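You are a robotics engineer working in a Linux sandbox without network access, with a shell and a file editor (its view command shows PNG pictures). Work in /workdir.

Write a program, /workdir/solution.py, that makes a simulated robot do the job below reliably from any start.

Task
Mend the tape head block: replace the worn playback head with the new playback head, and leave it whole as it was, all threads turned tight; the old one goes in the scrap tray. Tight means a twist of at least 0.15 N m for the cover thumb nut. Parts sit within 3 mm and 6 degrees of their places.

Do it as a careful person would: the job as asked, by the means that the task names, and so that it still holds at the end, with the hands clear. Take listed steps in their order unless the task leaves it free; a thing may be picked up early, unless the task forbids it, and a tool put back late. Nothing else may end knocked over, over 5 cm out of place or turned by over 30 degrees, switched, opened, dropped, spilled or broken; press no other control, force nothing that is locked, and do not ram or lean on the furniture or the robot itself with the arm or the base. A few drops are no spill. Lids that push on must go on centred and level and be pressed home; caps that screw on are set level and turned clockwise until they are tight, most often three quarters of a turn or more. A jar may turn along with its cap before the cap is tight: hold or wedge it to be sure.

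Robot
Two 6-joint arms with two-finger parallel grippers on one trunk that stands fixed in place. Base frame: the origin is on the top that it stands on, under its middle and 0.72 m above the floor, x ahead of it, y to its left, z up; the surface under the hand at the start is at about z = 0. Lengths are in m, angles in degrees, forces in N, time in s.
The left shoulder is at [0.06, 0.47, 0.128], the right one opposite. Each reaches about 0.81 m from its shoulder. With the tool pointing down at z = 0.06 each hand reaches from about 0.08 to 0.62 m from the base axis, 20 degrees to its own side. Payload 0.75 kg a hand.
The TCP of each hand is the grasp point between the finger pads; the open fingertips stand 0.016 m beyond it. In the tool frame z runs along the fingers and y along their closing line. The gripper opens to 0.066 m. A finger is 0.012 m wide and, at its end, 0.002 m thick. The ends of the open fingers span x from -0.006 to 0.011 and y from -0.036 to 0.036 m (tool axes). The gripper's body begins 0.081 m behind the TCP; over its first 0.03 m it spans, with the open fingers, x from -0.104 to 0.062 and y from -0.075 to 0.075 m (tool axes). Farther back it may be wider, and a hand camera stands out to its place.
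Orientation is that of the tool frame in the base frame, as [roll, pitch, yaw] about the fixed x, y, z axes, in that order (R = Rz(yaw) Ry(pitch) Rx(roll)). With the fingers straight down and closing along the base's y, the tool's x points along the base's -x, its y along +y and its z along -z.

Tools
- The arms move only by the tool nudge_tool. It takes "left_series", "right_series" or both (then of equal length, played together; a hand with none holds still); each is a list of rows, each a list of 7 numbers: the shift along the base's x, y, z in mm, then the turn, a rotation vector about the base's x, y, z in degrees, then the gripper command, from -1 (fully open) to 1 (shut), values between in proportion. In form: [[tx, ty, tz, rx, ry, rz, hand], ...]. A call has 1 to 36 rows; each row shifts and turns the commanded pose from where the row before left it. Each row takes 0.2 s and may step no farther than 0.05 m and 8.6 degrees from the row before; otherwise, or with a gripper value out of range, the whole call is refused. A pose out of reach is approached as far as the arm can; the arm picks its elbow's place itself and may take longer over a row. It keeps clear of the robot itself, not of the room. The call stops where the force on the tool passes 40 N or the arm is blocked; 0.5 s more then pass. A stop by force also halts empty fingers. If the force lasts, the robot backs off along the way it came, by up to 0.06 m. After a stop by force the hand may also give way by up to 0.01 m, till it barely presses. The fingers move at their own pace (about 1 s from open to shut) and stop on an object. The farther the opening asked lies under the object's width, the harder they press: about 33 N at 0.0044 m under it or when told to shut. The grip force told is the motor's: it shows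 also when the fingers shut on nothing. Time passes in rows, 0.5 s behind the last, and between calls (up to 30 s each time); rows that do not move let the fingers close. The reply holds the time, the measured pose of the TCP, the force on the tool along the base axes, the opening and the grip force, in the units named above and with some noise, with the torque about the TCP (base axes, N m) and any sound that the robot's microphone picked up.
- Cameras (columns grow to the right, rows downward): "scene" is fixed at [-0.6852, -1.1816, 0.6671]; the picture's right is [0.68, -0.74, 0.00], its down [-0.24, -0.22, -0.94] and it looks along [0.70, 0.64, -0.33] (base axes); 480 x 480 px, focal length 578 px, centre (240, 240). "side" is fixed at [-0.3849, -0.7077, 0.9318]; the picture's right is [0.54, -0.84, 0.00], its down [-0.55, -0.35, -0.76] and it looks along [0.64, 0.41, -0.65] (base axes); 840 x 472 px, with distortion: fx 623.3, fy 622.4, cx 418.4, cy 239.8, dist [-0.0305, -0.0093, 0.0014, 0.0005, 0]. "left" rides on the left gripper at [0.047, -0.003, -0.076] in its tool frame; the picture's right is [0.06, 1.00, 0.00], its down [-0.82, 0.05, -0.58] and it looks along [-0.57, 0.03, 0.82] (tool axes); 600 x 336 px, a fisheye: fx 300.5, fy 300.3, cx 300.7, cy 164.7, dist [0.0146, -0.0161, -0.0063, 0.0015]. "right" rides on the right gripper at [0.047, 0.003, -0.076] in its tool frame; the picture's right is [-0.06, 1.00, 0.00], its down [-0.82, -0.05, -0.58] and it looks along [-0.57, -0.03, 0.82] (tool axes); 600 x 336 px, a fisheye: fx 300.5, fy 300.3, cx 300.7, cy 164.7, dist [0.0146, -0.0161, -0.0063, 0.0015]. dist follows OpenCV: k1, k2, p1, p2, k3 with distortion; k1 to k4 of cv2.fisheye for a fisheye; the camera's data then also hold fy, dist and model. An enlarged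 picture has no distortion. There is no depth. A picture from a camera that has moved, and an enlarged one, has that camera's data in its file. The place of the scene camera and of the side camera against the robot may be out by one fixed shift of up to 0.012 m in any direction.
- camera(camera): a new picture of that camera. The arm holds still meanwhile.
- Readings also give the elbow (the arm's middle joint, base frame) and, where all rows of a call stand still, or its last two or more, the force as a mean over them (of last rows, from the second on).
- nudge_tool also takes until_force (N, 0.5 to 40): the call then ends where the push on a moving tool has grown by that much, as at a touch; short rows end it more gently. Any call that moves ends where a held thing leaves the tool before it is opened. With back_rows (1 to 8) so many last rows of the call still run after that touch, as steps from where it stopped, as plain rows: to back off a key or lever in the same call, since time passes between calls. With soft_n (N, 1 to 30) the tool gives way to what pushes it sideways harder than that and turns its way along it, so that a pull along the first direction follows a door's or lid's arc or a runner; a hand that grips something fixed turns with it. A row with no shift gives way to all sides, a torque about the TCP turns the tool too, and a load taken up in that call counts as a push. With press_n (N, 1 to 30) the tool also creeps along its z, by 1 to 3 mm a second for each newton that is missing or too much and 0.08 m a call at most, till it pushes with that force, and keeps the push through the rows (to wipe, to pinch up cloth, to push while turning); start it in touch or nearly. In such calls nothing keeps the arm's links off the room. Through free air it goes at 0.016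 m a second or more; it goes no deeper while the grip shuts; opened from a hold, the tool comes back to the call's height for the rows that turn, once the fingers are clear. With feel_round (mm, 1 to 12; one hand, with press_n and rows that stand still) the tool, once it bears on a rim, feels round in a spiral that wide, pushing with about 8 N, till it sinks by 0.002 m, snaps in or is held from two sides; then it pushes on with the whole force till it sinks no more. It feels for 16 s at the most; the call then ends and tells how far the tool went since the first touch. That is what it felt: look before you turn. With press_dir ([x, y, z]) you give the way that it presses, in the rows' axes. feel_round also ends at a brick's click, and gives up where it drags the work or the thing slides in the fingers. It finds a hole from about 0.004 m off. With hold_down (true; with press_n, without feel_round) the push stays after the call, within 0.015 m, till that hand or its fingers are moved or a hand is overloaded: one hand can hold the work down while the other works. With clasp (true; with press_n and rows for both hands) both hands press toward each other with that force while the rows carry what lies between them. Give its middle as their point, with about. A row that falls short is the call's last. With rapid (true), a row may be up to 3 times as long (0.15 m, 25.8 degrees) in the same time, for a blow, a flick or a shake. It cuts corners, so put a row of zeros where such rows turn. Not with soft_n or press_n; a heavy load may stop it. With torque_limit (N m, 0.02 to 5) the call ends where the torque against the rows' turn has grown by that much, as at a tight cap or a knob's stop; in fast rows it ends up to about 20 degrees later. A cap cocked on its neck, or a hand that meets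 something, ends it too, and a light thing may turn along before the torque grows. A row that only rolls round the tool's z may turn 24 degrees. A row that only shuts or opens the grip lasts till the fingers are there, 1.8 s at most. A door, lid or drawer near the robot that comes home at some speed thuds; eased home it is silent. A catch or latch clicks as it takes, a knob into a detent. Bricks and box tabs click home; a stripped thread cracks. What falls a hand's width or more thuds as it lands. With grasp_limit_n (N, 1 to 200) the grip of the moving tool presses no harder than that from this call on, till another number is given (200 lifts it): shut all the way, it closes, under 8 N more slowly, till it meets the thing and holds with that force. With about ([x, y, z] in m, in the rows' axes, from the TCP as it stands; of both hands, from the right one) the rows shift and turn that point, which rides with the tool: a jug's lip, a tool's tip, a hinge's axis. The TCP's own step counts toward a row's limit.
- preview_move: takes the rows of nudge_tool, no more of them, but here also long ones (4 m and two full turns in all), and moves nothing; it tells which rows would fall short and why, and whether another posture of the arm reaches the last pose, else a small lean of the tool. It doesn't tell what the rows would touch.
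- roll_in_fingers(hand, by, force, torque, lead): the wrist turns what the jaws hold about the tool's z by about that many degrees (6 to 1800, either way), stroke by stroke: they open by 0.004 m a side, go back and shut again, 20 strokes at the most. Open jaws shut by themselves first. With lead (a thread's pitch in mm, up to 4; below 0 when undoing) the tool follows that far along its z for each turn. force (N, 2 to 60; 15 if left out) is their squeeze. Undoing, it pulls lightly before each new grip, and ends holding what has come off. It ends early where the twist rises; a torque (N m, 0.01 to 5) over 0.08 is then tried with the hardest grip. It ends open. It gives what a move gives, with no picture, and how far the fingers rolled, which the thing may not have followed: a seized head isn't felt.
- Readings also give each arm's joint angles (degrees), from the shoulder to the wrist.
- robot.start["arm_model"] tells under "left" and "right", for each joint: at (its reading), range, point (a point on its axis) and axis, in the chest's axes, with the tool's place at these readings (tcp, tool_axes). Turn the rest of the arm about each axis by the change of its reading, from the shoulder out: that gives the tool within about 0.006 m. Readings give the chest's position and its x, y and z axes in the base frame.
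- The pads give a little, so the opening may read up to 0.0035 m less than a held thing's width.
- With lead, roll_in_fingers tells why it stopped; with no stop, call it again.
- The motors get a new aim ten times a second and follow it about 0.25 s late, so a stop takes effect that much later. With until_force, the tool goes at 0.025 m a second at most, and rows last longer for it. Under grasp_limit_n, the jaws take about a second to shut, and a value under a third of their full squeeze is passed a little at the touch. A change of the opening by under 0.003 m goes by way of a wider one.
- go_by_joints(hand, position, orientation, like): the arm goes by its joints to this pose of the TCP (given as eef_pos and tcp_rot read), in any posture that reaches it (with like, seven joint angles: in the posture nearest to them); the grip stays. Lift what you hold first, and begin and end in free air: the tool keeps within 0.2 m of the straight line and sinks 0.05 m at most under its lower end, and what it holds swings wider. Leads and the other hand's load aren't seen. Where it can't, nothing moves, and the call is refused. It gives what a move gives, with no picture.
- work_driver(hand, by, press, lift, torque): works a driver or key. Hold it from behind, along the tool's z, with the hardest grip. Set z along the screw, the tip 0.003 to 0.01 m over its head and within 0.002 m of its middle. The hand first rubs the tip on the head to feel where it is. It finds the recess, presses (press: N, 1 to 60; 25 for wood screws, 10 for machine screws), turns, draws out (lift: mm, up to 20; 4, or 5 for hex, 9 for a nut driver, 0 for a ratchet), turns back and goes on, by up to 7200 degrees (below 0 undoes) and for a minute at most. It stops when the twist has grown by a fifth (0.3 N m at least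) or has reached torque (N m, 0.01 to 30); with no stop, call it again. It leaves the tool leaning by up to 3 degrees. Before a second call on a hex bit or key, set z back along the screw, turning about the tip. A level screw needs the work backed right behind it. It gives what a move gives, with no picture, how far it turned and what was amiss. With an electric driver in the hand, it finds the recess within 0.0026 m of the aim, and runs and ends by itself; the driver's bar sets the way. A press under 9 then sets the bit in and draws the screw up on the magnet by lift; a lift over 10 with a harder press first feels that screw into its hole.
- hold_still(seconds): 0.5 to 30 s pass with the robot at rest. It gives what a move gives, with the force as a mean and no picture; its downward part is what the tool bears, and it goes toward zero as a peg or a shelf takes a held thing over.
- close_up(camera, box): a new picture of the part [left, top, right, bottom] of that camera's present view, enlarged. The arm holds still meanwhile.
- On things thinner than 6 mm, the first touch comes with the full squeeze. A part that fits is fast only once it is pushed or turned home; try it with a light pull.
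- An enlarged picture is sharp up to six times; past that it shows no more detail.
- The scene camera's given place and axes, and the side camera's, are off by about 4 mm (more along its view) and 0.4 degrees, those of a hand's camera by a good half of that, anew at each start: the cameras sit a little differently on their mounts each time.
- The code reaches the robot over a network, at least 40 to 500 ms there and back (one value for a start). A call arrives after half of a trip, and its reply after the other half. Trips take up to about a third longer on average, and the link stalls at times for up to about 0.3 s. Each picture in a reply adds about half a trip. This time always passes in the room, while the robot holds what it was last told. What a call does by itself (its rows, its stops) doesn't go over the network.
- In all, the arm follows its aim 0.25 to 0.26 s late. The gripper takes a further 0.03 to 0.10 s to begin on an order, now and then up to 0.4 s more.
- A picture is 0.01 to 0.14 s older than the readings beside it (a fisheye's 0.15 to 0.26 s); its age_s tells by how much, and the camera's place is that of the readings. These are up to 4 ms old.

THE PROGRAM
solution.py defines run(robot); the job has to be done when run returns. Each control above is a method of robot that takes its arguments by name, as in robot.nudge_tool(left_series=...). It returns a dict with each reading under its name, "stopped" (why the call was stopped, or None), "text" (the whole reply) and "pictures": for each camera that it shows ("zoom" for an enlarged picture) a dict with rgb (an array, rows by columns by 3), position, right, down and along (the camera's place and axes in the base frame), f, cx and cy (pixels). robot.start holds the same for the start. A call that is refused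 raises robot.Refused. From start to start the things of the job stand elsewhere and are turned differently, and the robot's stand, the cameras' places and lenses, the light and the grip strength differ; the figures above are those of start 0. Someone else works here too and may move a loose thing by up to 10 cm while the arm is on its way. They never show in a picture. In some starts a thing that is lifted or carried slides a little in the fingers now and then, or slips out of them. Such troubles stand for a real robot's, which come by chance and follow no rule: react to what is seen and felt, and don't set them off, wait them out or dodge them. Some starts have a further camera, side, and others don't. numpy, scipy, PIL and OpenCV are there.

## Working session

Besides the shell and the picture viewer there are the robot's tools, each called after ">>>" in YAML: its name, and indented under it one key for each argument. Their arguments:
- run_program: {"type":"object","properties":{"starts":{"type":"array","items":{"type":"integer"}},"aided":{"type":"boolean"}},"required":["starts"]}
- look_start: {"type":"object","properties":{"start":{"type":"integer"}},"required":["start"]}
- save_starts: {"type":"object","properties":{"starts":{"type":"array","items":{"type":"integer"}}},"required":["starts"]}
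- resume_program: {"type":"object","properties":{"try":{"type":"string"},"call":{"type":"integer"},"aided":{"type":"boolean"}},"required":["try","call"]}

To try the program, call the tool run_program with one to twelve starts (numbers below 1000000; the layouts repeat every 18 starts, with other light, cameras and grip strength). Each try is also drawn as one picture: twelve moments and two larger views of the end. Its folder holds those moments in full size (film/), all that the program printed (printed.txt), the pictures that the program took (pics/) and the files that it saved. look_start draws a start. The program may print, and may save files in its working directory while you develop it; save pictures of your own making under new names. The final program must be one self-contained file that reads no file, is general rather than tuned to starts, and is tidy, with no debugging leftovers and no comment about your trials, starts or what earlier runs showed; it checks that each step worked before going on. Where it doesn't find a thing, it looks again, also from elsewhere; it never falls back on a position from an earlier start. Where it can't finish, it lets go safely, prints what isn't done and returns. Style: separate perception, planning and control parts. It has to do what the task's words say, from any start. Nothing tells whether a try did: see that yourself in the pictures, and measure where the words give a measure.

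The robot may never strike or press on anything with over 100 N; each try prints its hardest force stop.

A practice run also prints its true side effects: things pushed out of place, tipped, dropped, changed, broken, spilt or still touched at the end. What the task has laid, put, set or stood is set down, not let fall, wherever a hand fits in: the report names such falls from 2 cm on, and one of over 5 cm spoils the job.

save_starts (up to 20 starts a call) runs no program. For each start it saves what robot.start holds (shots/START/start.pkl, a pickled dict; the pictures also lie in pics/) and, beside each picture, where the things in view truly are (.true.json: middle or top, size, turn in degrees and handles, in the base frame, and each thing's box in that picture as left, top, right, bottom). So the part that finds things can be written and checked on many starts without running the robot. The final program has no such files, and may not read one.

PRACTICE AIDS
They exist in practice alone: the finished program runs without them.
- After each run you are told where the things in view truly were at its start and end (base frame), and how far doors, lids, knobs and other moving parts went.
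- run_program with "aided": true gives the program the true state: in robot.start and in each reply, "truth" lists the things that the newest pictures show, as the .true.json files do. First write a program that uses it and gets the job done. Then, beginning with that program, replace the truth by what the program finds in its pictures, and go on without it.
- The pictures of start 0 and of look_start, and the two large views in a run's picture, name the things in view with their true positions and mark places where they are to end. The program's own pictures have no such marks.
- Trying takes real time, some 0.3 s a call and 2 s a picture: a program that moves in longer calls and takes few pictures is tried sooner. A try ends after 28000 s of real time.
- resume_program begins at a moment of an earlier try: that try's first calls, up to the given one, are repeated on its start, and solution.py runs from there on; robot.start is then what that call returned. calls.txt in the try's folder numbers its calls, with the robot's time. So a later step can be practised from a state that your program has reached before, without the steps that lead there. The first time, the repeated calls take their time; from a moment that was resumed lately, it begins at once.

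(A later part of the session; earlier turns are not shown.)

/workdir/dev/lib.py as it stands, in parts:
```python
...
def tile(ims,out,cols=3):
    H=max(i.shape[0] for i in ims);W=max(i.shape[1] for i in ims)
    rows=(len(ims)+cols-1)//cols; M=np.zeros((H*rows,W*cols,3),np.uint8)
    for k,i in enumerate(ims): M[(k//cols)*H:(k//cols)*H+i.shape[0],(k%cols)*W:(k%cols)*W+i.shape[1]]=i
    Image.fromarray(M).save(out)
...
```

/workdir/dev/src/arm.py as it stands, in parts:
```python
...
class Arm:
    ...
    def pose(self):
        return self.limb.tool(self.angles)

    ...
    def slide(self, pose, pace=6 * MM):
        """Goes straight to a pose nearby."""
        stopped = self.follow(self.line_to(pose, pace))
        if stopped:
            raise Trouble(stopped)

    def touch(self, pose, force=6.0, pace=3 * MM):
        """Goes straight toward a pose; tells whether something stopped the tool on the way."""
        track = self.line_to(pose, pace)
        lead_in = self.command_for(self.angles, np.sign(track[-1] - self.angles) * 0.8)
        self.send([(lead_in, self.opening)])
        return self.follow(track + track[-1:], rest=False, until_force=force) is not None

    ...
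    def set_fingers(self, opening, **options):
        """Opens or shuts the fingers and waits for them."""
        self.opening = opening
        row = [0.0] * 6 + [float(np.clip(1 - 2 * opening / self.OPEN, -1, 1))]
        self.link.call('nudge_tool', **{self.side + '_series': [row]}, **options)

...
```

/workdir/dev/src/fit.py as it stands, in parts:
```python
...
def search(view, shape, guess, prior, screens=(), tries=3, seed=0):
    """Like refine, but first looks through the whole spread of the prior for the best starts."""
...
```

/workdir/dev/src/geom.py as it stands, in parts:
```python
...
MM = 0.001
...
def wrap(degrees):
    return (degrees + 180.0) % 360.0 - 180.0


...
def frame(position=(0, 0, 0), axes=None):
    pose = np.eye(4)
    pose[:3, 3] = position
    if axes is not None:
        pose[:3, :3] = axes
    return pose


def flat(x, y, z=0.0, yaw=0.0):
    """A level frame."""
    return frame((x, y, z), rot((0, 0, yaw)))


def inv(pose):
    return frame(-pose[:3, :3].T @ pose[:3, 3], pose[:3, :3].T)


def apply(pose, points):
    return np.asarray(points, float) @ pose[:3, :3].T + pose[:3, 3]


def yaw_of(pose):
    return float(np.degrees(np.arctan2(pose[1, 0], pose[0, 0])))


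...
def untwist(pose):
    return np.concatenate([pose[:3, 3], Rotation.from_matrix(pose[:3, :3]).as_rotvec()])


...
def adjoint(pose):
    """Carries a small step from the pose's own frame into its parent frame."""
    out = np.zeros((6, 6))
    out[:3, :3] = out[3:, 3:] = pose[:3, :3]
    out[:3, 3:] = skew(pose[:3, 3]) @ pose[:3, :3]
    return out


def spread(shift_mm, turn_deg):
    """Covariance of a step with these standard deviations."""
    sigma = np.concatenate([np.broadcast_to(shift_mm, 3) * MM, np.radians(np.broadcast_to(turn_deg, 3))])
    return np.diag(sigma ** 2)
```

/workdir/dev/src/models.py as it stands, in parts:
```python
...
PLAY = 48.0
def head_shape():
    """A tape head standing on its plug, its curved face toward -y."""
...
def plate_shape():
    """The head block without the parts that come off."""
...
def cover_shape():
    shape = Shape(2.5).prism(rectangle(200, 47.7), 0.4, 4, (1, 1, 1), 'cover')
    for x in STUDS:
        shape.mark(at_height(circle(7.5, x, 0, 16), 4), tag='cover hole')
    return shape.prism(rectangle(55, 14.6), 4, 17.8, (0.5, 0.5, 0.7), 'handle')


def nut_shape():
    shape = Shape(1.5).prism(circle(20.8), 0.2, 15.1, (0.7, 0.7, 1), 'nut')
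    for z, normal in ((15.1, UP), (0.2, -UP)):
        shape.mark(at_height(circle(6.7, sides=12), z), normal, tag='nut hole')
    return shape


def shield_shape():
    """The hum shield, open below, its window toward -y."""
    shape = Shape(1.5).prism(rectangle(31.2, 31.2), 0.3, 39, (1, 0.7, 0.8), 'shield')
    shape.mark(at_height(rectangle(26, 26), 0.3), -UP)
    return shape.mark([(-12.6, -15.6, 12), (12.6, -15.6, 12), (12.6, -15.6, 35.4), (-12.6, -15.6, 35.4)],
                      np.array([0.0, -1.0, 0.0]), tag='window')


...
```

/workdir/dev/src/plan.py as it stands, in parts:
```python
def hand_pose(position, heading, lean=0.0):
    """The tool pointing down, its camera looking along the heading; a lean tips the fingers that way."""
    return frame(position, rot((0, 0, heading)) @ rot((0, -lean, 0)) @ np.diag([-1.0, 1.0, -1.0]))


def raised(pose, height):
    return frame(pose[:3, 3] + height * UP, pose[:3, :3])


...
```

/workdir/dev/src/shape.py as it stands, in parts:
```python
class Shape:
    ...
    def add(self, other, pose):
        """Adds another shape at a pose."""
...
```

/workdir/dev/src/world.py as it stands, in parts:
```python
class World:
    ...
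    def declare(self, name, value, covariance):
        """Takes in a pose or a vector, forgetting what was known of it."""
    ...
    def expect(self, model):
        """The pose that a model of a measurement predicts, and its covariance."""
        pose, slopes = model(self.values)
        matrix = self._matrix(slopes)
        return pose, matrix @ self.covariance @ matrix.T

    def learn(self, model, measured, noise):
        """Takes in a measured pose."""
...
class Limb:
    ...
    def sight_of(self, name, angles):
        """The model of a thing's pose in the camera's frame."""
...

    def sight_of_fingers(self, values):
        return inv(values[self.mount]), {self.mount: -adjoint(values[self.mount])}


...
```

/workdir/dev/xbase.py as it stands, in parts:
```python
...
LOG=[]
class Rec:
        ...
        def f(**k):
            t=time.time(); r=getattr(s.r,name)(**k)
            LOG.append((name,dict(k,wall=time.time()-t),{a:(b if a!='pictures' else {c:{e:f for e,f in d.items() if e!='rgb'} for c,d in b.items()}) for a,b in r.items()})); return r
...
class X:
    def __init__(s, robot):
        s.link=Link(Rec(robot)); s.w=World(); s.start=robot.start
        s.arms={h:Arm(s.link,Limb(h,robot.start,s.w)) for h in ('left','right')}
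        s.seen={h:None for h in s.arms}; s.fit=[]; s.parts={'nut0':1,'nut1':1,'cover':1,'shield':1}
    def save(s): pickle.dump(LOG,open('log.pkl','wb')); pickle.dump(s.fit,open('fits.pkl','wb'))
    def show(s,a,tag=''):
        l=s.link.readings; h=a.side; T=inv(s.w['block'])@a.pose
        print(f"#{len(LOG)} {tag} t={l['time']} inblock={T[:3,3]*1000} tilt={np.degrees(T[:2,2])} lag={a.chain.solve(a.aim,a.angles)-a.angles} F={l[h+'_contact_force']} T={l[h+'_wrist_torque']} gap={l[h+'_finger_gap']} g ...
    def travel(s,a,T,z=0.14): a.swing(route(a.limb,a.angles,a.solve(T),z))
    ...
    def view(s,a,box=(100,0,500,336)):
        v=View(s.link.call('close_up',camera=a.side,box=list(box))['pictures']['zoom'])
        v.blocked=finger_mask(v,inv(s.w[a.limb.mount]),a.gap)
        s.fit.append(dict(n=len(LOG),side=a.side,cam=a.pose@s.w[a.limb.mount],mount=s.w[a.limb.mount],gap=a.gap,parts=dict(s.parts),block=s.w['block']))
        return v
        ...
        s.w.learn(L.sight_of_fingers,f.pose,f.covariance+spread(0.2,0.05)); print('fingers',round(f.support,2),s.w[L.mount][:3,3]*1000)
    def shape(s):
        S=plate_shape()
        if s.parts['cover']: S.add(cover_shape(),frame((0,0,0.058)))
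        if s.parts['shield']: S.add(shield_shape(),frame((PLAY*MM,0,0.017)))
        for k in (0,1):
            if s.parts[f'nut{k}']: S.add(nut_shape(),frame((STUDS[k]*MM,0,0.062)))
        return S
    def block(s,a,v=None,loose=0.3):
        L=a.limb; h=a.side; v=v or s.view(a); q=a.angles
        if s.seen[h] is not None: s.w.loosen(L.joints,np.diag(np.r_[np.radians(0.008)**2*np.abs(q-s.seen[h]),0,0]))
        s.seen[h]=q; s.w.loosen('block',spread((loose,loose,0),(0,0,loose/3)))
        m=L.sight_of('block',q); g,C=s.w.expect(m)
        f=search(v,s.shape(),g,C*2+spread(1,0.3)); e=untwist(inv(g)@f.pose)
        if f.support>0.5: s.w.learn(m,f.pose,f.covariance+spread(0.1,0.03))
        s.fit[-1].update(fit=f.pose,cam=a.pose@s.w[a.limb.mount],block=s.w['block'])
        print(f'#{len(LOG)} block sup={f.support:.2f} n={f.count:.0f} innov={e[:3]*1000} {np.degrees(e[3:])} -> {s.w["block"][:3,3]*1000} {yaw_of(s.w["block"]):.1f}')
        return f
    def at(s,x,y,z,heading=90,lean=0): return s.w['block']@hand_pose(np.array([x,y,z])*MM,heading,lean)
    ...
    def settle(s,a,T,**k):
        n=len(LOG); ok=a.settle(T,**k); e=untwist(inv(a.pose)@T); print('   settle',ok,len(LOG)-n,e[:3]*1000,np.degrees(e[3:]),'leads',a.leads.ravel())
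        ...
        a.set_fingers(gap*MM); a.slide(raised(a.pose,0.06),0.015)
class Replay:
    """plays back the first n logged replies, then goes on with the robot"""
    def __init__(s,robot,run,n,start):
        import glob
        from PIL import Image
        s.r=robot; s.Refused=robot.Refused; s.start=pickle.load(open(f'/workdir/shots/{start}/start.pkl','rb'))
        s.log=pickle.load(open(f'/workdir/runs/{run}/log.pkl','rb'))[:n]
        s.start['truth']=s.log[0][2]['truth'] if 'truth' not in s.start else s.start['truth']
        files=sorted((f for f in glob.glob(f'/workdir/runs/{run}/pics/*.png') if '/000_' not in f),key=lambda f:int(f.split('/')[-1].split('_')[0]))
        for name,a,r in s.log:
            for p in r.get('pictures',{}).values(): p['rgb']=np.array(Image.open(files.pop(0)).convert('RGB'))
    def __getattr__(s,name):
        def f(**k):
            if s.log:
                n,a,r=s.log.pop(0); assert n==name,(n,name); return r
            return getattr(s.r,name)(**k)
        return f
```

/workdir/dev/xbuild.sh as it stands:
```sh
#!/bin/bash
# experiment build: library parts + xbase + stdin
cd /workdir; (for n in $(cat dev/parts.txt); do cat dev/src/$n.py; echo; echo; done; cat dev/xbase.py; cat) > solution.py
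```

>>> run_program:
  starts: [1,3,7,9,10,11,13,16,17,0,8,15]
  aided: true

```text
start 1: the program ran to its end; ended at 57 s after 32 calls; force stops 0; side effects: none; picture: runs/015_start1/film.png
truly, at the start (base frame, m): head block plate middle [0.346, 0.04, 0.037], turned 72.0 degrees; tape guide middle [0.36, -0.049, 0.032], turned 72.0 degrees; tape guide middle [0.41, 0.103, 0.032], turned 72.0 degrees; hum shield middle [0.361, 0.085, 0.037], turned 72.0 degrees; head cover middle [0.346, 0.04, 0.067], turned 72.0 degrees; erase head middle [0.331, -0.006, 0.035], turned 72.0 degrees; record head middle [0.346, 0.04, 0.035], turned 72.0 degrees; playback head middle [0.455, 0.161, 0.016], turned 143.0 degrees; cover thumb nut middle [0.318, -0.044, 0.069], turned 72.0 degrees; cover thumb nut middle [0.374, 0.123, 0.069], turned 72.0 degrees; scrap top [0.128, 0.177, 0.004], turned 31.0 degrees; spare head board middle [0.396, 0.325, 0.009], turned 36.0 degrees; scrap tray middle [0.128, 0.177, 0.011], turned 31.0 degrees
truly, at the end (base frame, m): head block plate middle [0.346, 0.04, 0.037], turned 72.0 degrees; tape guide middle [0.36, -0.049, 0.032], turned 72.0 degrees; tape guide middle [0.41, 0.103, 0.032], turned 72.0 degrees; hum shield middle [0.361, 0.085, 0.037], turned 72.0 degrees; head cover middle [0.346, 0.04, 0.067], turned 72.0 degrees; erase head middle [0.331, -0.006, 0.035], turned 72.0 degrees; record head middle [0.346, 0.04, 0.035], turned 72.0 degrees; playback head middle [0.455, 0.161, 0.016], turned 143.0 degrees; cover thumb nut middle [0.318, -0.044, 0.069], turned 72.0 degrees; cover thumb nut middle [0.374, 0.123, 0.069], turned 72.0 degrees; scrap top [0.128, 0.177, 0.004], turned 31.0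 degrees; spare head board middle [0.396, 0.325, 0.009], turned 36.0 degrees; scrap tray middle [0.128, 0.177, 0.011], turned 31.0 degrees

start 3: the program ran to its end; ended at 51 s after 32 calls; force stops 0; side effects: none; picture: runs/015_start3/film.png
truly, at the start (base frame, m): head block plate middle [0.281, -0.115, 0.037], turned -98.0 degrees; tape guide middle [0.252, -0.03, 0.032], turned -98.0 degrees; tape guide middle [0.229, -0.189, 0.032], turned -98.0 degrees; hum shield middle [0.274, -0.163, 0.037], turned -98.0 degrees; head cover middle [0.281, -0.115, 0.067], turned -98.0 degrees; erase head middle [0.288, -0.068, 0.035], turned -98.0 degrees; record head middle [0.281, -0.115, 0.035], turned -98.0 degrees; playback head middle [0.318, -0.365, 0.011], turned 42.0 degrees; cover thumb nut middle [0.294, -0.028, 0.069], turned -98.0 degrees; cover thumb nut middle [0.268, -0.203, 0.069], turned -98.0 degrees; worn playback head middle [0.274, -0.163, 0.035], turned -98.0 degrees; scrap top [0.256, 0.117, 0.004], turned -80.0 degrees; scrap tray middle [0.256, 0.117, 0.011], turned -80.0 degrees; spare head board middle [0.328, -0.297, 0.009], turned -99.0 degrees; head block leaflet middle [0.562, -0.413, 0.133], turned -93.0 degrees
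truly, at the end (base frame, m): head block plate middle [0.281, -0.115, 0.037], turned -98.0 degrees; tape guide middle [0.252, -0.03, 0.032], turned -98.0 degrees; tape guide middle [0.229, -0.189, 0.032], turned -98.0 degrees; hum shield middle [0.274, -0.163, 0.037], turned -98.0 degrees; head cover middle [0.281, -0.115, 0.067], turned -98.0 degrees; erase head middle [0.288, -0.068, 0.035], turned -98.0 degrees; record head middle [0.281, -0.115, 0.035], turned -98.0 degrees; playback head middle [0.318, -0.365, 0.011], turned 42.0 degrees; cover thumb nut middle [0.294, -0.028, 0.069], turned -98.0 degrees; cover thumb nut middle [0.268, -0.203, 0.069], turned -98.0 degrees; worn playback head middle [0.274, -0.163, 0.035], turned -98.0 degrees; scrap top [0.256, 0.117, 0.004], turned -80.0 degrees; spare head board middle [0.328, -0.297, 0.009], turned -99.0 degrees; head block leaflet middle [0.562, -0.413, 0.133], turned -93.0 degrees

start 7: the program ran to its end; ended at 51 s after 32 calls; force stops 0; side effects: none; picture: runs/015_start7/film.png
truly, at the start (base frame, m): head block plate middle [0.353, -0.142, 0.037], turned -42.0 degrees; tape guide middle [0.266, -0.119, 0.032], turned -42.0 degrees; tape guide middle [0.384, -0.226, 0.032], turned -42.0 degrees; hum shield middle [0.388, -0.174, 0.037], turned -42.0 degrees; head cover middle [0.353, -0.142, 0.067], turned -42.0 degrees; erase head middle [0.317, -0.11, 0.035], turned -42.0 degrees; record head middle [0.353, -0.142, 0.035], turned -42.0 degrees; playback head middle [0.347, -0.313, 0.025], turned 35.0 degrees; cover thumb nut middle [0.287, -0.083, 0.069], turned -42.0 degrees; cover thumb nut middle [0.418, -0.201, 0.069], turned -42.0 degrees; worn playback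 head middle [0.388, -0.174, 0.035], turned -42.0 degrees; scrap top [0.269, 0.081, 0.004], turned -98.0 degrees; scrap tray middle [0.269, 0.081, 0.011], turned -98.0 degrees; spare head board middle [0.311, -0.335, 0.009], turned -106.0 degrees; head block leaflet middle [0.549, -0.517, 0.133], turned -90.0 degrees
truly, at the end (base frame, m): head block plate middle [0.353, -0.142, 0.037], turned -42.0 degrees; tape guide middle [0.266, -0.119, 0.032], turned -42.0 degrees; tape guide middle [0.384, -0.226, 0.032], turned -42.0 degrees; hum shield middle [0.388, -0.174, 0.037], turned -42.0 degrees; head cover middle [0.353, -0.142, 0.067], turned -42.0 degrees; erase head middle [0.317, -0.11, 0.035], turned -42.0 degrees; record head middle [0.353, -0.142, 0.035], turned -42.0 degrees; playback head middle [0.347, -0.313, 0.025], turned 35.0 degrees; cover thumb nut middle [0.287, -0.083, 0.069], turned -42.0 degrees; cover thumb nut middle [0.418, -0.201, 0.069], turned -42.0 degrees; worn playback head middle [0.388, -0.174, 0.035], turned -42.0 degrees; scrap top [0.269, 0.081, 0.004], turned -98.0 degrees; spare head board middle [0.311, -0.335, 0.009], turned -106.0 degrees; head block leaflet middle [0.549, -0.517, 0.133], turned -90.0 degrees

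start 9: the program ran to its end; ended at 52 s after 32 calls; force stops 0; side effects: none; picture: runs/015_start9/film.png
truly, at the start (base frame, m): head block plate middle [0.32, -0.02, 0.037], turned 32.0 degrees; tape guide middle [0.274, -0.097, 0.032], turned 32.0 degrees; tape guide middle [0.41, -0.013, 0.032], turned 32.0 degrees; hum shield middle [0.361, 0.005, 0.037], turned 32.0 degrees; head cover middle [0.32, -0.02, 0.067], turned 32.0 degrees; erase head middle [0.279, -0.045, 0.035], turned 32.0 degrees; record head middle [0.32, -0.02, 0.035], turned 32.0 degrees; playback head middle [0.388, 0.182, 0.011], turned 163.0 degrees; cover thumb nut middle [0.245, -0.066, 0.069], turned 32.0 degrees; cover thumb nut middle [0.395, 0.026, 0.069], turned 32.0 degrees; worn playback head middle [0.361, 0.005, 0.035], turned 32.0 degrees; scrap top [0.172, 0.137, 0.004], turned 96.0 degrees; spare head board middle [0.431, 0.256, 0.009], turned 50.0 degrees; scrap tray middle [0.172, 0.137, 0.011], turned 96.0 degrees
truly, at the end (base frame, m): head block plate middle [0.32, -0.02, 0.037], turned 32.0 degrees; tape guide middle [0.274, -0.097, 0.032], turned 32.0 degrees; tape guide middle [0.41, -0.013, 0.032], turned 32.0 degrees; hum shield middle [0.361, 0.005, 0.037], turned 32.0 degrees; head cover middle [0.32, -0.02, 0.067], turned 32.0 degrees; erase head middle [0.279, -0.045, 0.035], turned 32.0 degrees; record head middle [0.32, -0.02, 0.035], turned 32.0 degrees; playback head middle [0.388, 0.182, 0.011], turned 163.0 degrees; cover thumb nut middle [0.245, -0.066, 0.069], turned 32.0 degrees; cover thumb nut middle [0.395, 0.026, 0.069], turned 32.0 degrees; worn playback head middle [0.361, 0.005, 0.035], turned 32.0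 degrees; scrap top [0.172, 0.137, 0.004], turned 96.0 degrees; head block leaflet middle [0.43, 0.62, 0.133], turned 35.0 degrees; spare head board middle [0.431, 0.256, 0.009], turned 50.0 degrees

start 10: the program ran to its end; ended at 64 s after 32 calls; force stops 0; side effects: none; picture: runs/015_start10/film.png
truly, at the start (base frame, m): head block plate middle [0.132, 0.027, 0.037], turned -95.0 degrees; tape guide middle [0.098, 0.11, 0.032], turned -95.0 degrees; tape guide middle [0.085, -0.05, 0.032], turned -95.0 degrees; hum shield middle [0.128, -0.021, 0.037], turned -95.0 degrees; head cover middle [0.132, 0.027, 0.067], turned -95.0 degrees; erase head middle [0.136, 0.074, 0.035], turned -95.0 degrees; record head middle [0.132, 0.027, 0.035], turned -95.0 degrees; playback head middle [0.349, 0.122, 0.016], turned -166.0 degrees; cover thumb nut middle [0.14, 0.114, 0.069], turned -95.0 degrees; cover thumb nut middle [0.125, -0.061, 0.069], turned -95.0 degrees; scrap top [0.275, 0.22, 0.004], turned -90.0 degrees; scrap tray middle [0.275, 0.22, 0.011], turned -90.0 degrees; spare head board middle [0.315, -0.202, 0.009], turned -71.0 degrees; head block leaflet middle [0.548, -0.417, 0.133], turned -78.0 degrees
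truly, at the end (base frame, m): head block plate middle [0.132, 0.027, 0.037], turned -95.0 degrees; tape guide middle [0.098, 0.11, 0.032], turned -95.0 degrees; tape guide middle [0.085, -0.05, 0.032], turned -95.0 degrees; hum shield middle [0.128, -0.021, 0.037], turned -95.0 degrees; head cover middle [0.132, 0.027, 0.067], turned -95.0 degrees; erase head middle [0.136, 0.074, 0.035], turned -95.0 degrees; record head middle [0.132, 0.027, 0.035], turned -95.0 degrees; playback head middle [0.349, 0.122, 0.016], turned -166.0 degrees; cover thumb nut middle [0.14, 0.114, 0.069], turned -95.0 degrees; cover thumb nut middle [0.125, -0.061, 0.069], turned -95.0 degrees; scrap top [0.275, 0.22, 0.004], turned -90.0 degrees; head block leaflet middle [0.548, -0.417, 0.133], turned -78.0 degrees; scrap tray middle [0.275, 0.22, 0.011], turned -90.0 degrees; spare head board middle [0.315, -0.202, 0.009], turned -71.0 degrees

start 11: the program ran to its end; ended at 55 s after 32 calls; force stops 0; side effects: none; picture: runs/015_start11/film.png
truly, at the start (base frame, m): head block plate middle [0.197, -0.034, 0.037], turned -99.0 degrees; tape guide middle [0.168, 0.051, 0.032], turned -99.0 degrees; tape guide middle [0.144, -0.107, 0.032], turned -99.0 degrees; hum shield middle [0.19, -0.082, 0.037], turned -99.0 degrees; head cover middle [0.197, -0.034, 0.067], turned -99.0 degrees; erase head middle [0.204, 0.013, 0.035], turned -99.0 degrees; record head middle [0.197, -0.034, 0.035], turned -99.0 degrees; playback head middle [0.09, -0.249, 0.011], turned -4.0 degrees; cover thumb nut middle [0.21, 0.053, 0.069], turned -99.0 degrees; cover thumb nut middle [0.184, -0.121, 0.069], turned -99.0 degrees; worn playback head middle [0.19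, -0.082, 0.035], turned -99.0 degrees; scrap top [0.13, 0.179, 0.004], turned -73.0 degrees; head block leaflet middle [0.431, -0.36, 0.133], turned -85.0 degrees; spare head board middle [0.164, -0.234, 0.009], turned -60.0 degrees; scrap tray middle [0.13, 0.179, 0.011], turned -73.0 degrees
truly, at the end (base frame, m): head block plate middle [0.197, -0.034, 0.037], turned -99.0 degrees; tape guide middle [0.168, 0.051, 0.032], turned -99.0 degrees; tape guide middle [0.144, -0.107, 0.032], turned -99.0 degrees; hum shield middle [0.19, -0.082, 0.037], turned -99.0 degrees; head cover middle [0.197, -0.034, 0.067], turned -99.0 degrees; erase head middle [0.204, 0.013, 0.035], turned -99.0 degrees; record head middle [0.197, -0.034, 0.035], turned -99.0 degrees; playback head middle [0.09, -0.249, 0.011], turned -4.0 degrees; cover thumb nut middle [0.21, 0.053, 0.069], turned -99.0 degrees; cover thumb nut middle [0.184, -0.121, 0.069], turned -99.0 degrees; worn playback head middle [0.19, -0.082, 0.035], turned -99.0 degrees; scrap top [0.13, 0.179, 0.004], turned -73.0 degrees; head block leaflet middle [0.431, -0.36, 0.133], turned -85.0 degrees; spare head board middle [0.164, -0.234, 0.009], turned -60.0 degrees; scrap tray middle [0.13, 0.179, 0.011], turned -73.0 degrees

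start 13: the program ran to its end; ended at 64 s after 32 calls; force stops 0; side effects: none; picture: runs/015_start13/film.png
truly, at the start (base frame, m): head block plate middle [0.175, -0.149, 0.037], turned -127.0 degrees; tape guide middle [0.191, -0.06, 0.032], turned -127.0 degrees; tape guide middle [0.094, -0.188, 0.032], turned -127.0 degrees; hum shield middle [0.146, -0.187, 0.037], turned -127.0 degrees; head cover middle [0.175, -0.149, 0.067], turned -127.0 degrees; erase head middle [0.204, -0.11, 0.035], turned -127.0 degrees; record head middle [0.175, -0.149, 0.035], turned -127.0 degrees; playback head middle [0.181, -0.392, 0.016], turned -47.0 degrees; cover thumb nut middle [0.229, -0.078, 0.069], turned -127.0 degrees; cover thumb nut middle [0.122, -0.219, 0.069], turned -127.0 degrees; worn playback head middle [0.146, -0.187, 0.035], turned -127.0 degrees; scrap top [0.245, 0.057, 0.004], turned -85.0 degrees; tall diffuser block middle [0.366, 0.486, -0.123], turned -86.0 degrees; spare head board middle [0.304, -0.377, 0.009], turned -76.0 degrees; short diffuser block middle [0.29, 0.486, -0.148], turned -92.0 degrees; head block leaflet middle [0.528, -0.464, 0.133], turned -82.0 degrees
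truly, at the end (base frame, m): head block plate middle [0.175, -0.149, 0.037], turned -127.0 degrees; tape guide middle [0.191, -0.06, 0.032], turned -127.0 degrees; tape guide middle [0.094, -0.188, 0.032], turned -127.0 degrees; hum shield middle [0.146, -0.187, 0.037], turned -127.0 degrees; head cover middle [0.175, -0.149, 0.067], turned -127.0 degrees; erase head middle [0.204, -0.11, 0.035], turned -127.0 degrees; record head middle [0.175, -0.149, 0.035], turned -127.0 degrees; playback head middle [0.181, -0.392, 0.016], turned -47.0 degrees; cover thumb nut middle [0.229, -0.078, 0.069], turned -127.0 degrees; cover thumb nut middle [0.122, -0.219, 0.069], turned -127.0 degrees; worn playback head middle [0.146, -0.187, 0.035], turned -127.0 degrees; scrap top [0.245, 0.057, 0.004], turned -85.0 degrees; spare head board middle [0.304, -0.377, 0.009], turned -76.0 degrees; head block leaflet middle [0.528, -0.464, 0.133], turned -82.0 degrees

start 16: the program ran to its end; ended at 59 s after 32 calls; force stops 0; side effects: none; picture: runs/015_start16/film.png
truly, at the start (base frame, m): head block plate middle [0.256, 0.013, 0.037], turned -85.0 degrees; tape guide middle [0.208, 0.089, 0.032], turned -85.0 degrees; tape guide middle [0.222, -0.07, 0.032], turned -85.0 degrees; hum shield middle [0.26, -0.035, 0.037], turned -85.0 degrees; head cover middle [0.256, 0.013, 0.067], turned -85.0 degrees; erase head middle [0.252, 0.061, 0.035], turned -85.0 degrees; record head middle [0.256, 0.013, 0.035], turned -85.0 degrees; playback head middle [0.343, -0.194, 0.011], turned 96.0 degrees; cover thumb nut middle [0.248, 0.1, 0.069], turned -85.0 degrees; cover thumb nut middle [0.263, -0.075, 0.069], turned -85.0 degrees; worn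 playback head middle [0.26, -0.035, 0.035], turned -85.0 degrees; scrap top [0.307, 0.207, 0.004], turned -85.0 degrees; scrap tray middle [0.307, 0.207, 0.011], turned -85.0 degrees; spare head board middle [0.268, -0.183, 0.009], turned -86.0 degrees; head block leaflet middle [0.605, -0.402, 0.133], turned -86.0 degrees
truly, at the end (base frame, m): head block plate middle [0.256, 0.013, 0.037], turned -85.0 degrees; tape guide middle [0.208, 0.089, 0.032], turned -85.0 degrees; tape guide middle [0.222, -0.07, 0.032], turned -85.0 degrees; hum shield middle [0.26, -0.035, 0.037], turned -85.0 degrees; head cover middle [0.256, 0.013, 0.067], turned -85.0 degrees; erase head middle [0.252, 0.061, 0.035], turned -85.0 degrees; record head middle [0.256, 0.013, 0.035], turned -85.0 degrees; playback head middle [0.343, -0.194, 0.011], turned 96.0 degrees; cover thumb nut middle [0.248, 0.1, 0.069], turned -85.0 degrees; cover thumb nut middle [0.263, -0.075, 0.069], turned -85.0 degrees; worn playback head middle [0.26, -0.035, 0.035], turned -85.0 degrees; scrap top [0.307, 0.207, 0.004], turned -85.0 degrees; scrap tray middle [0.307, 0.207, 0.011], turned -85.0 degrees; spare head board middle [0.268, -0.183, 0.009], turned -86.0 degrees; head block leaflet middle [0.605, -0.402, 0.133], turned -86.0 degrees

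start 17: the program ran to its end; ended at 56 s after 32 calls; force stops 0; side effects: none; picture: runs/015_start17/film.png
truly, at the start (base frame, m): head block plate middle [0.304, 0.001, 0.037], turned -26.0 degrees; tape guide middle [0.214, -0.001, 0.032], turned -26.0 degrees; tape guide middle [0.357, -0.072, 0.032], turned -26.0 degrees; hum shield middle [0.347, -0.021, 0.037], turned -26.0 degrees; head cover middle [0.304, 0.001, 0.067], turned -26.0 degrees; erase head middle [0.261, 0.022, 0.035], turned -26.0 degrees; record head middle [0.304, 0.001, 0.035], turned -26.0 degrees; playback head middle [0.344, 0.34, 0.016], turned -23.0 degrees; cover thumb nut middle [0.225, 0.04, 0.069], turned -26.0 degrees; cover thumb nut middle [0.382, -0.039, 0.069], turned -26.0 degrees; spare head board middle [0.437, 0.279, 0.009], turned 45.0 degrees; scrap tray middle [0.132, 0.147, 0.011], turned 124.0 degrees
truly, at the end (base frame, m): head block plate middle [0.304, 0.001, 0.037], turned -26.0 degrees; tape guide middle [0.214, -0.001, 0.032], turned -26.0 degrees; tape guide middle [0.357, -0.072, 0.032], turned -26.0 degrees; hum shield middle [0.347, -0.021, 0.037], turned -26.0 degrees; head cover middle [0.304, 0.001, 0.067], turned -26.0 degrees; erase head middle [0.261, 0.022, 0.035], turned -26.0 degrees; record head middle [0.304, 0.001, 0.035], turned -26.0 degrees; playback head middle [0.344, 0.34, 0.016], turned -23.0 degrees; cover thumb nut middle [0.225, 0.04, 0.069], turned -26.0 degrees; cover thumb nut middle [0.382, -0.039, 0.069], turned -26.0 degrees; worn playback head middle [0.347, -0.021, 0.035], turned -26.0 degrees; scrap top [0.132, 0.147, 0.004], turned 124.0 degrees; head block leaflet middle [0.441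, 0.607, 0.133], turned 36.0 degrees; spare head board middle [0.437, 0.279, 0.009], turned 45.0 degrees

start 0: the program ran to its end; ended at 53 s after 32 calls; force stops 0; side effects: none; picture: runs/015_start0/film.png
truly, at the start (base frame, m): head block plate middle [0.138, -0.105, 0.037], turned -97.0 degrees; tape guide middle [0.107, -0.021, 0.032], turned -97.0 degrees; tape guide middle [0.088, -0.18, 0.032], turned -97.0 degrees; hum shield middle [0.133, -0.153, 0.037], turned -97.0 degrees; head cover middle [0.138, -0.105, 0.067], turned -97.0 degrees; erase head middle [0.144, -0.057, 0.035], turned -97.0 degrees; record head middle [0.138, -0.105, 0.035], turned -97.0 degrees; playback head middle [0.318, -0.068, 0.016], turned 35.0 degrees; cover thumb nut middle [0.149, -0.018, 0.069], turned -97.0 degrees; cover thumb nut middle [0.128, -0.192, 0.069], turned -97.0 degrees; scrap top [0.287, 0.104, 0.004], turned -101.0 degrees; spare head board middle [0.243, -0.31, 0.009], turned -89.0 degrees; head block leaflet middle [0.62, -0.521, 0.133], turned -89.0 degrees
truly, at the end (base frame, m): head block plate middle [0.138, -0.105, 0.037], turned -97.0 degrees; tape guide middle [0.107, -0.021, 0.032], turned -97.0 degrees; tape guide middle [0.088, -0.18, 0.032], turned -97.0 degrees; hum shield middle [0.133, -0.153, 0.037], turned -97.0 degrees; head cover middle [0.138, -0.105, 0.067], turned -97.0 degrees; erase head middle [0.144, -0.057, 0.035], turned -97.0 degrees; record head middle [0.138, -0.105, 0.035], turned -97.0 degrees; playback head middle [0.318, -0.068, 0.016], turned 35.0 degrees; cover thumb nut middle [0.149, -0.018, 0.069], turned -97.0 degrees; cover thumb nut middle [0.128, -0.192, 0.069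], turned -97.0 degrees; scrap top [0.287, 0.104, 0.004], turned -101.0 degrees; spare head board middle [0.243, -0.31, 0.009], turned -89.0 degrees; head block leaflet middle [0.62, -0.521, 0.133], turned -89.0 degrees

start 8: the program ran to its end; ended at 57 s after 32 calls; force stops 0; side effects: none; picture: runs/015_start8/film.png
truly, at the start (base frame, m): head block plate middle [0.152, -0.078, 0.037], turned -89.0 degrees; tape guide middle [0.11, 0.001, 0.032], turned -89.0 degrees; tape guide middle [0.113, -0.159, 0.032], turned -89.0 degrees; hum shield middle [0.153, -0.126, 0.037], turned -89.0 degrees; head cover middle [0.152, -0.078, 0.067], turned -89.0 degrees; erase head middle [0.151, -0.03, 0.035], turned -89.0 degrees; record head middle [0.152, -0.078, 0.035], turned -89.0 degrees; playback head middle [0.277, -0.108, 0.016], turned -128.0 degrees; cover thumb nut middle [0.151, 0.01, 0.069], turned -89.0 degrees; cover thumb nut middle [0.154, -0.166, 0.069], turned -89.0 degrees; worn playback head middle [0.153, -0.126, 0.035], turned -89.0 degrees; scrap top [0.207, 0.132, 0.004], turned -104.0 degrees; scrap tray middle [0.207, 0.132, 0.011], turned -104.0 degrees; head block leaflet middle [0.485, -0.406, 0.133], turned -104.0 degrees; spare head board middle [0.169, -0.298, 0.009], turned -118.0 degrees
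truly, at the end (base frame, m): head block plate middle [0.152, -0.078, 0.037], turned -89.0 degrees; tape guide middle [0.11, 0.001, 0.032], turned -89.0 degrees; tape guide middle [0.113, -0.159, 0.032], turned -89.0 degrees; hum shield middle [0.153, -0.126, 0.037], turned -89.0 degrees; head cover middle [0.152, -0.078, 0.067], turned -89.0 degrees; erase head middle [0.151, -0.03, 0.035], turned -89.0 degrees; record head middle [0.152, -0.078, 0.035], turned -89.0 degrees; playback head middle [0.277, -0.108, 0.016], turned -128.0 degrees; cover thumb nut middle [0.151, 0.01, 0.069], turned -89.0 degrees; cover thumb nut middle [0.154, -0.166, 0.069], turned -89.0 degrees; worn playback head middle [0.153, -0.126, 0.035], turned -89.0 degrees; scrap top [0.207, 0.132, 0.004], turned -104.0 degrees; head block leaflet middle [0.485, -0.406, 0.133], turned -104.0 degrees; spare head board middle [0.169, -0.298, 0.009], turned -118.0 degrees

start 15: the program ran to its end; ended at 57 s after 32 calls; force stops 0; side effects: none; picture: runs/015_start15/film.png
truly, at the start (base frame, m): head block plate middle [0.193, -0.057, 0.037], turned -106.0 degrees; tape guide middle [0.176, 0.031, 0.032], turned -106.0 degrees; tape guide middle [0.131, -0.123, 0.032], turned -106.0 degrees; hum shield middle [0.18, -0.103, 0.037], turned -106.0 degrees; head cover middle [0.193, -0.057, 0.067], turned -106.0 degrees; erase head middle [0.206, -0.011, 0.035], turned -106.0 degrees; record head middle [0.193, -0.057, 0.035], turned -106.0 degrees; playback head middle [0.36, -0.146, 0.016], turned 159.0 degrees; cover thumb nut middle [0.218, 0.027, 0.069], turned -106.0 degrees; cover thumb nut middle [0.168, -0.142, 0.069], turned -106.0 degrees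; worn playback head middle [0.18, -0.103, 0.035], turned -106.0 degrees; scrap top [0.212, 0.181, 0.004], turned -92.0 degrees; scrap tray middle [0.212, 0.181, 0.011], turned -92.0 degrees; spare head board middle [0.248, -0.261, 0.009], turned -116.0 degrees; head block leaflet middle [0.476, -0.407, 0.133], turned -81.0 degrees
truly, at the end (base frame, m): head block plate middle [0.193, -0.057, 0.037], turned -106.0 degrees; tape guide middle [0.176, 0.031, 0.032], turned -106.0 degrees; tape guide middle [0.131, -0.123, 0.032], turned -106.0 degrees; hum shield middle [0.18, -0.103, 0.037], turned -106.0 degrees; head cover middle [0.193, -0.057, 0.067], turned -106.0 degrees; erase head middle [0.206, -0.011, 0.035], turned -106.0 degrees; record head middle [0.193, -0.057, 0.035], turned -106.0 degrees; playback head middle [0.36, -0.146, 0.016], turned 159.0 degrees; cover thumb nut middle [0.218, 0.027, 0.069], turned -106.0 degrees; cover thumb nut middle [0.168, -0.142, 0.069], turned -106.0 degrees; worn playback head middle [0.18, -0.103, 0.035], turned -106.0 degrees; scrap top [0.212, 0.181, 0.004], turned -92.0 degrees; head block leaflet middle [0.476, -0.407, 0.133], turned -81.0 degrees; spare head board middle [0.248, -0.261, 0.009], turned -116.0 degrees; scrap tray middle [0.212, 0.181, 0.011], turned -92.0 degrees
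```

```bash
cd /workdir/dev; cat > s1.py <<'E'
from lib import *
STARTS=[0,1,3,7,8,9,10,11,13,15,16,17]
def load(s): return pickle.load(open(f'../runs/015_start{s}/shots.pkl','rb'))
def truths(D):
    T={}
    for sh in [D['start']]+D['shots']:
        for t in sh['truth'] or []: T.setdefault(t['name'],t)
    return T
if __name__=='__main__':
    ims=[]
    for s in (9,11):
        D=load(s); ims+=[sh['pic']['rgb'] for sh in D['shots'] if sh['tag']=='out']
    tile(ims,'/tmp/m1.png',3)
E
python s1.py
```

```text
(no output)
```

View /tmp/m1.png

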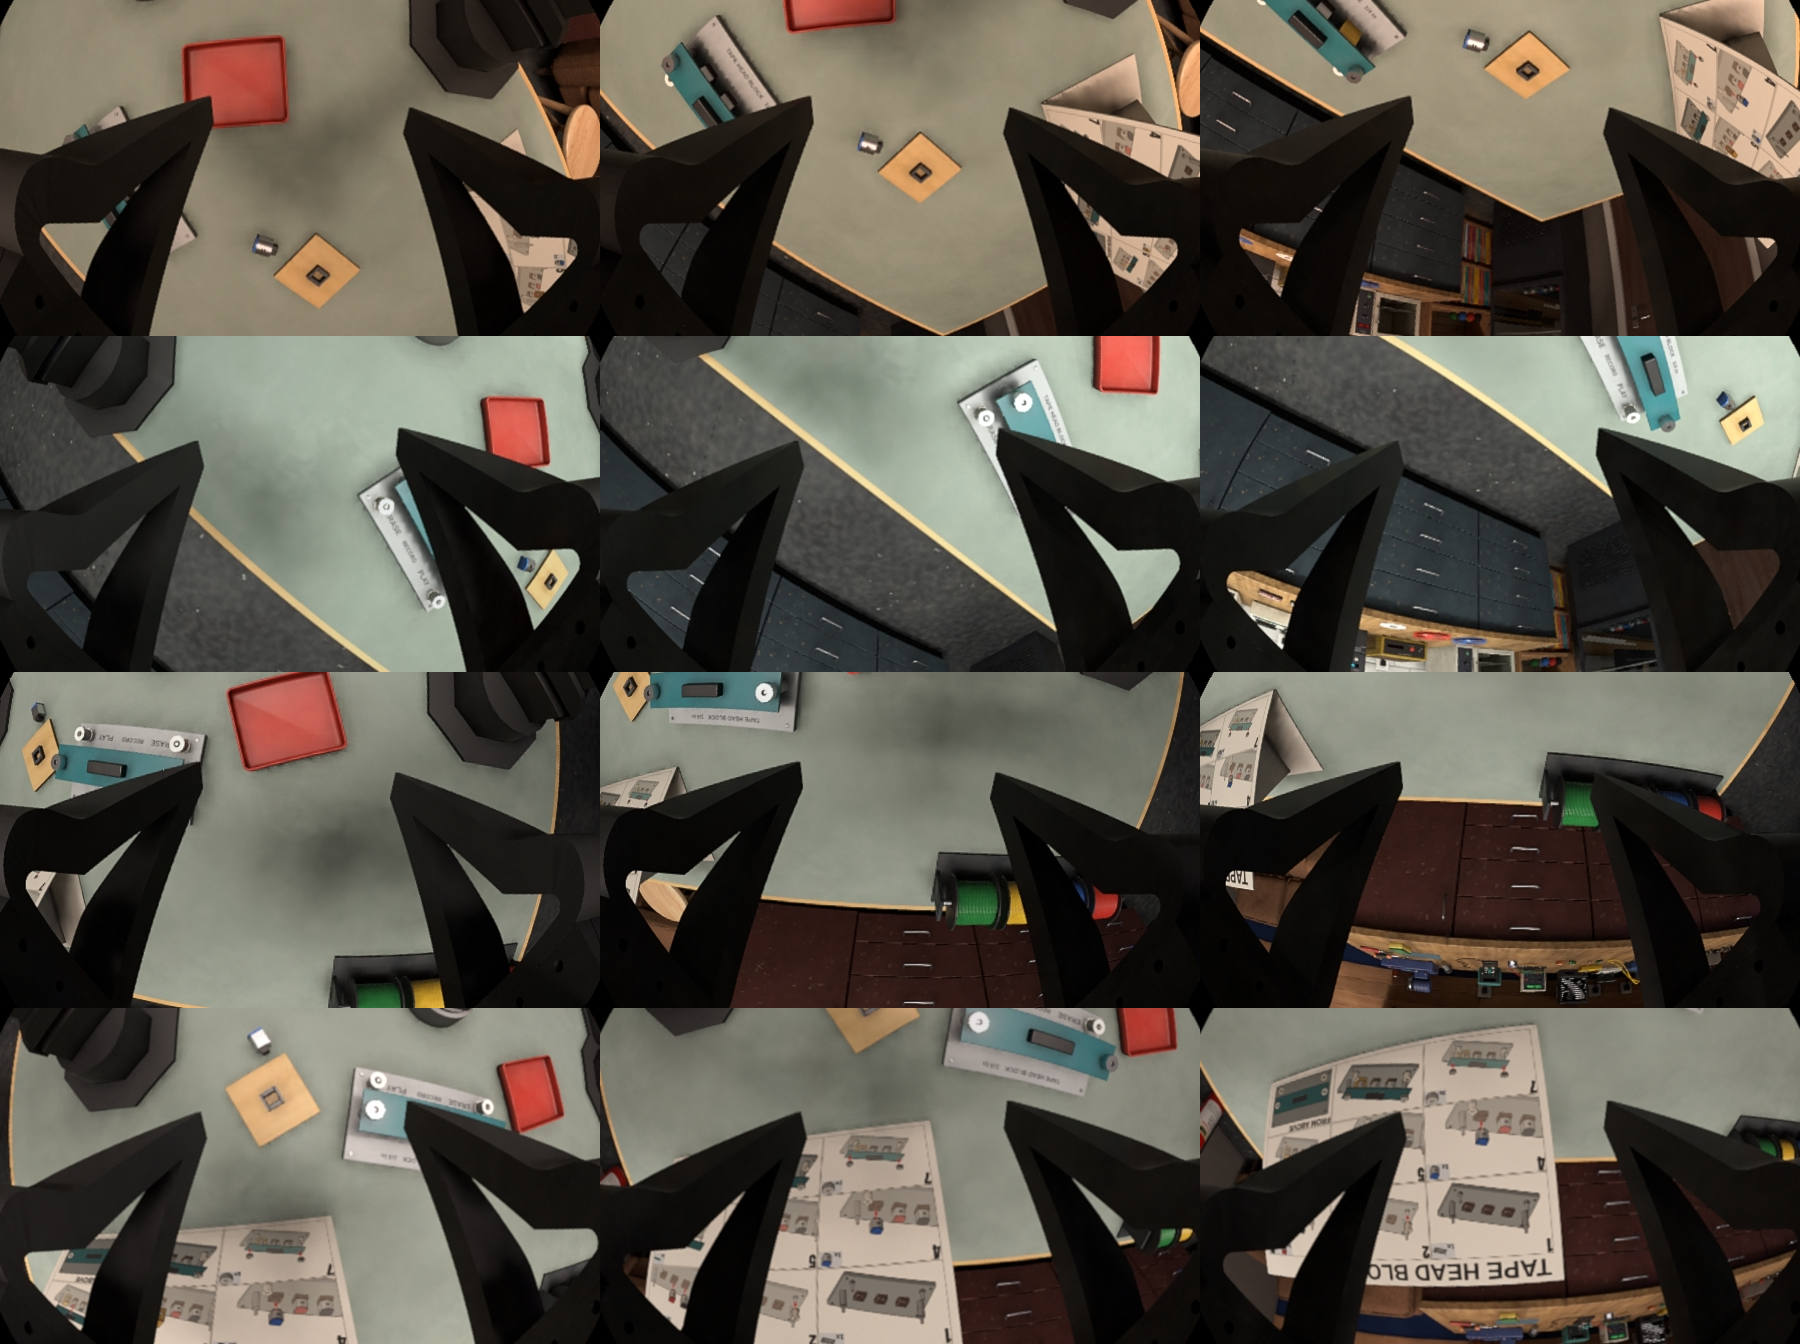

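```bash
cd /workdir/dev; tail -2 ../runs/014_start4/calls.txt; python - <<'E'
s=open('src/world.py').read()
s=s.replace('''    def sight_of_fingers(self, values):''','''    def sight_of_held(self, name):
        """The same for a thing whose pose is kept in the tool's frame."""
        def model(values):
            in_camera = inv(values[self.mount]) @ values[name]
            return in_camera, {name: np.eye(6), self.mount: -adjoint(inv(in_camera))}
        return model

    def sight_of_fingers(self, values):''')
open('src/world.py','w').write(s)
s=open('xbase.py').read()
s=s[:s.index('class Replay')]
s=s.replace("def shape(s):\n        S=plate_shape()","def shape(s):\n        S=plate_shape()\n        if s.parts.get('head'): S.add(head_shape(),frame((PLAY*MM,0,0.019)))")
s=s.replace("f=search(v,s.shape(),g,C*2+spread(1,0.3)); e","f=search(v,s.shape(),g,C*2+spread(1,0.3),[(s.held,inv(s.w[L.mount])@s.w['held'])] if s.held else ()); e")
s=s.replace("s.fit=[];","s.fit=[]; s.held=None;")
s=s.replace("stop={l['stopped'] and l['stopped'][:60]}","stop={l['stopped'] and l['stopped'][:60]} {[x for x in l['text'].splitlines() if 'ound' in x or 'click' in x]}")
s+='''    def thing(s,a,name,shape,v=None):
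        v=v or s.view(a); m=a.limb.sight_of(name,a.angles); g,C=s.w.expect(m); f=search(v,shape,g,C*2+spread(0.5,0.2)); e=untwist(inv(g)@f.pose)
        if f.support>0.35: s.w.learn(m,f.pose,f.covariance+spread(0.1,0.03))
        print(f'#{len(LOG)} {name} sup={f.support:.2f} n={f.count:.0f} innov={e[:3]*1000} {np.degrees(e[3:])} -> {s.w[name][:3,3]*1000} {yaw_of(s.w[name]):.1f}')
    def inhand(s,a,v):
        m=a.limb.sight_of_held('held'); g,C=s.w.expect(m); f=search(v,s.held,g,C*2+spread(0.2,0.1)); e=untwist(inv(g)@f.pose)
        if f.support>0.3: s.w.learn(m,f.pose,f.covariance+spread(0.1,0.03))
        s.fit[-1].update(held=f.pose,guess=g)
        print(f'#{len(LOG)} held sup={f.support:.2f} n={f.count:.0f} innov={e[:3]*1000} {np.degrees(e[3:])} -> {s.w["held"][:3,3]*1000}')
    def pick(s,a,name,shape,xy,yaw,z,heading,opening,yawsd=2):
        s.w.declare(name,flat(*xy,0,yaw),spread((2,2,0.3),(0.2,0.2,yawsd)))
        G=hand_pose([0,0,z*MM],heading); a.opening=opening*MM
        s.travel(a,raised(s.w[name]@G,0.07),0.12); s.thing(a,name,shape)
        a.slide(raised(s.w[name]@G,0.022),0.015); s.thing(a,name,shape); s.settle(a,raised(s.w[name]@G,0.02),across=0.8*MM,along=2*MM); a.slide(s.w[name]@G)
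        a.set_fingers(0,grasp_limit_n=30); H=inv(a.pose)@s.w[name]; print('gap',a.gap,'in hand',H[:3,3]*1000)
        H[1,3]=0; s.held=shape; A=adjoint(inv(H)); s.w.declare('held',H,A@spread((0.7,0.3,0.7),(0.5,1.0,1.0))@A.T)
        a.slide(raised(a.pose,0.02)); s.inhand(a,s.view(a))
    def truly(s,name):
        B=[t for t in LOG[-1][2]['truth'] if t['name']=='head block plate']
        for t in LOG[-1][2]['truth']:
            if t['name']==name: print('    truth',name,apply(inv(s.w['block']),t['centre'])*1000,wrap(t['yaw']-yaw_of(s.w['block'])),t['tilt'],'block',B and (B[0]['centre'],B[0]['yaw']))
    def insert(s,a,seat,gap,force,name):
        def T(h): return raised(s.w['block']@seat,h*MM)@inv(s.w['held'])
        s.travel(a,T(gap+15),0.14); v=s.view(a); s.inhand(a,v); s.block(a,v)
        a.slide(T(gap+3)); v=s.view(a); s.inhand(a,v); s.block(a,v); s.settle(a,T(gap+3),across=0.35*MM,along=1.5*MM)
        r=a.touch(T(-6),force); s.show(a,'touch'); print('   part in block',(inv(s.w['block']@seat)@a.pose@s.w['held'])[:3,3]*1000); s.view(a); s.truly(name)
        return T
'''
open('xbase.py','w').write(s)
E
./xbuild.sh <<'E'
def run(robot):
    st=pickle.load(open('/workdir/shots/4/start.pkl','rb')); live=robot.start; robot.start=st
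    x=X(robot); a=x.arms['right']; log=pickle.load(open('/workdir/runs/014_start4/log.pkl','rb'))
    x.link.readings=[r for n,k,r in log if 'time' in r][-1]; x.parts.update(nut0=0,nut1=0,cover=0,shield=0)
    x.w.values,x.w.slots,x.w.covariance=pickle.load(open('/workdir/dev/w013.pkl','rb')); a.opening=0.04
    def ck(n): pickle.dump((len(LOG),x.w.values,x.w.slots,x.w.covariance,x.link.readings,a.aim,a.aim_known,a.opening,x.parts),open(f'ck_{n}.pkl','wb')); print('checkpoint',n,len(LOG))
    try:
        x.travel(a,x.at(48,20,130,90),0.13); x.block(a,loose=1)
        x.pick(a,'head',head_shape(),(0.371,-0.088),86,35,-90,36)
        T=x.insert(a,flat(PLAY*MM,0,0.019),7,6,'playback head')
        r=a.touch(T(-14),16); x.show(a,'press'); print(x.link.readings['text']); print('   part',(inv(x.w['block'])@a.pose@x.w['held'])[:3,3]*1000); x.inhand(a,x.view(a)); x.truly('playback head')
        a.set_fingers(0.03); x.held=None; x.parts['head']=1; a.slide(raised(a.pose,0.04),0.01); x.block(a); x.truly('playback head'); ck('head')
        x.pick(a,'shield',shield_shape(),(0.358,-0.1915),-89,44,90,44)
        T=x.insert(a,flat(PLAY*MM,0,0.017),34,8,'hum shield')
        a.set_fingers(0.039); x.held=None; x.parts['shield']=1; a.slide(raised(a.pose,0.04),0.01); x.block(a); x.truly('hum shield'); ck('shield')
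        x.pick(a,'cover',cover_shape(),(0.1295,-0.148),79,23,0,34)
        T=x.insert(a,flat(0,0,0.058,180),16,6,'head cover')
        a.set_fingers(0.03); x.held=None; x.parts['cover']=1; a.slide(raised(a.pose,0.04),0.01); x.block(a); x.truly('head cover'); ck('cover')
        x.pick(a,'nut',nut_shape(),(0.214,-0.291),0,21,0,36,yawsd=0.1)
        T=x.insert(a,flat(0.088,0,0.062,60),12,5,'cover thumb nut'); ck('nut')
        a.set_fingers(0.03); x.held=None; x.view(a); x.truly('cover thumb nut'); ck('nutopen')
    finally: x.save()
E
```

```text
166 557.3 s nudge_tool
167 557.6 s close_up
```

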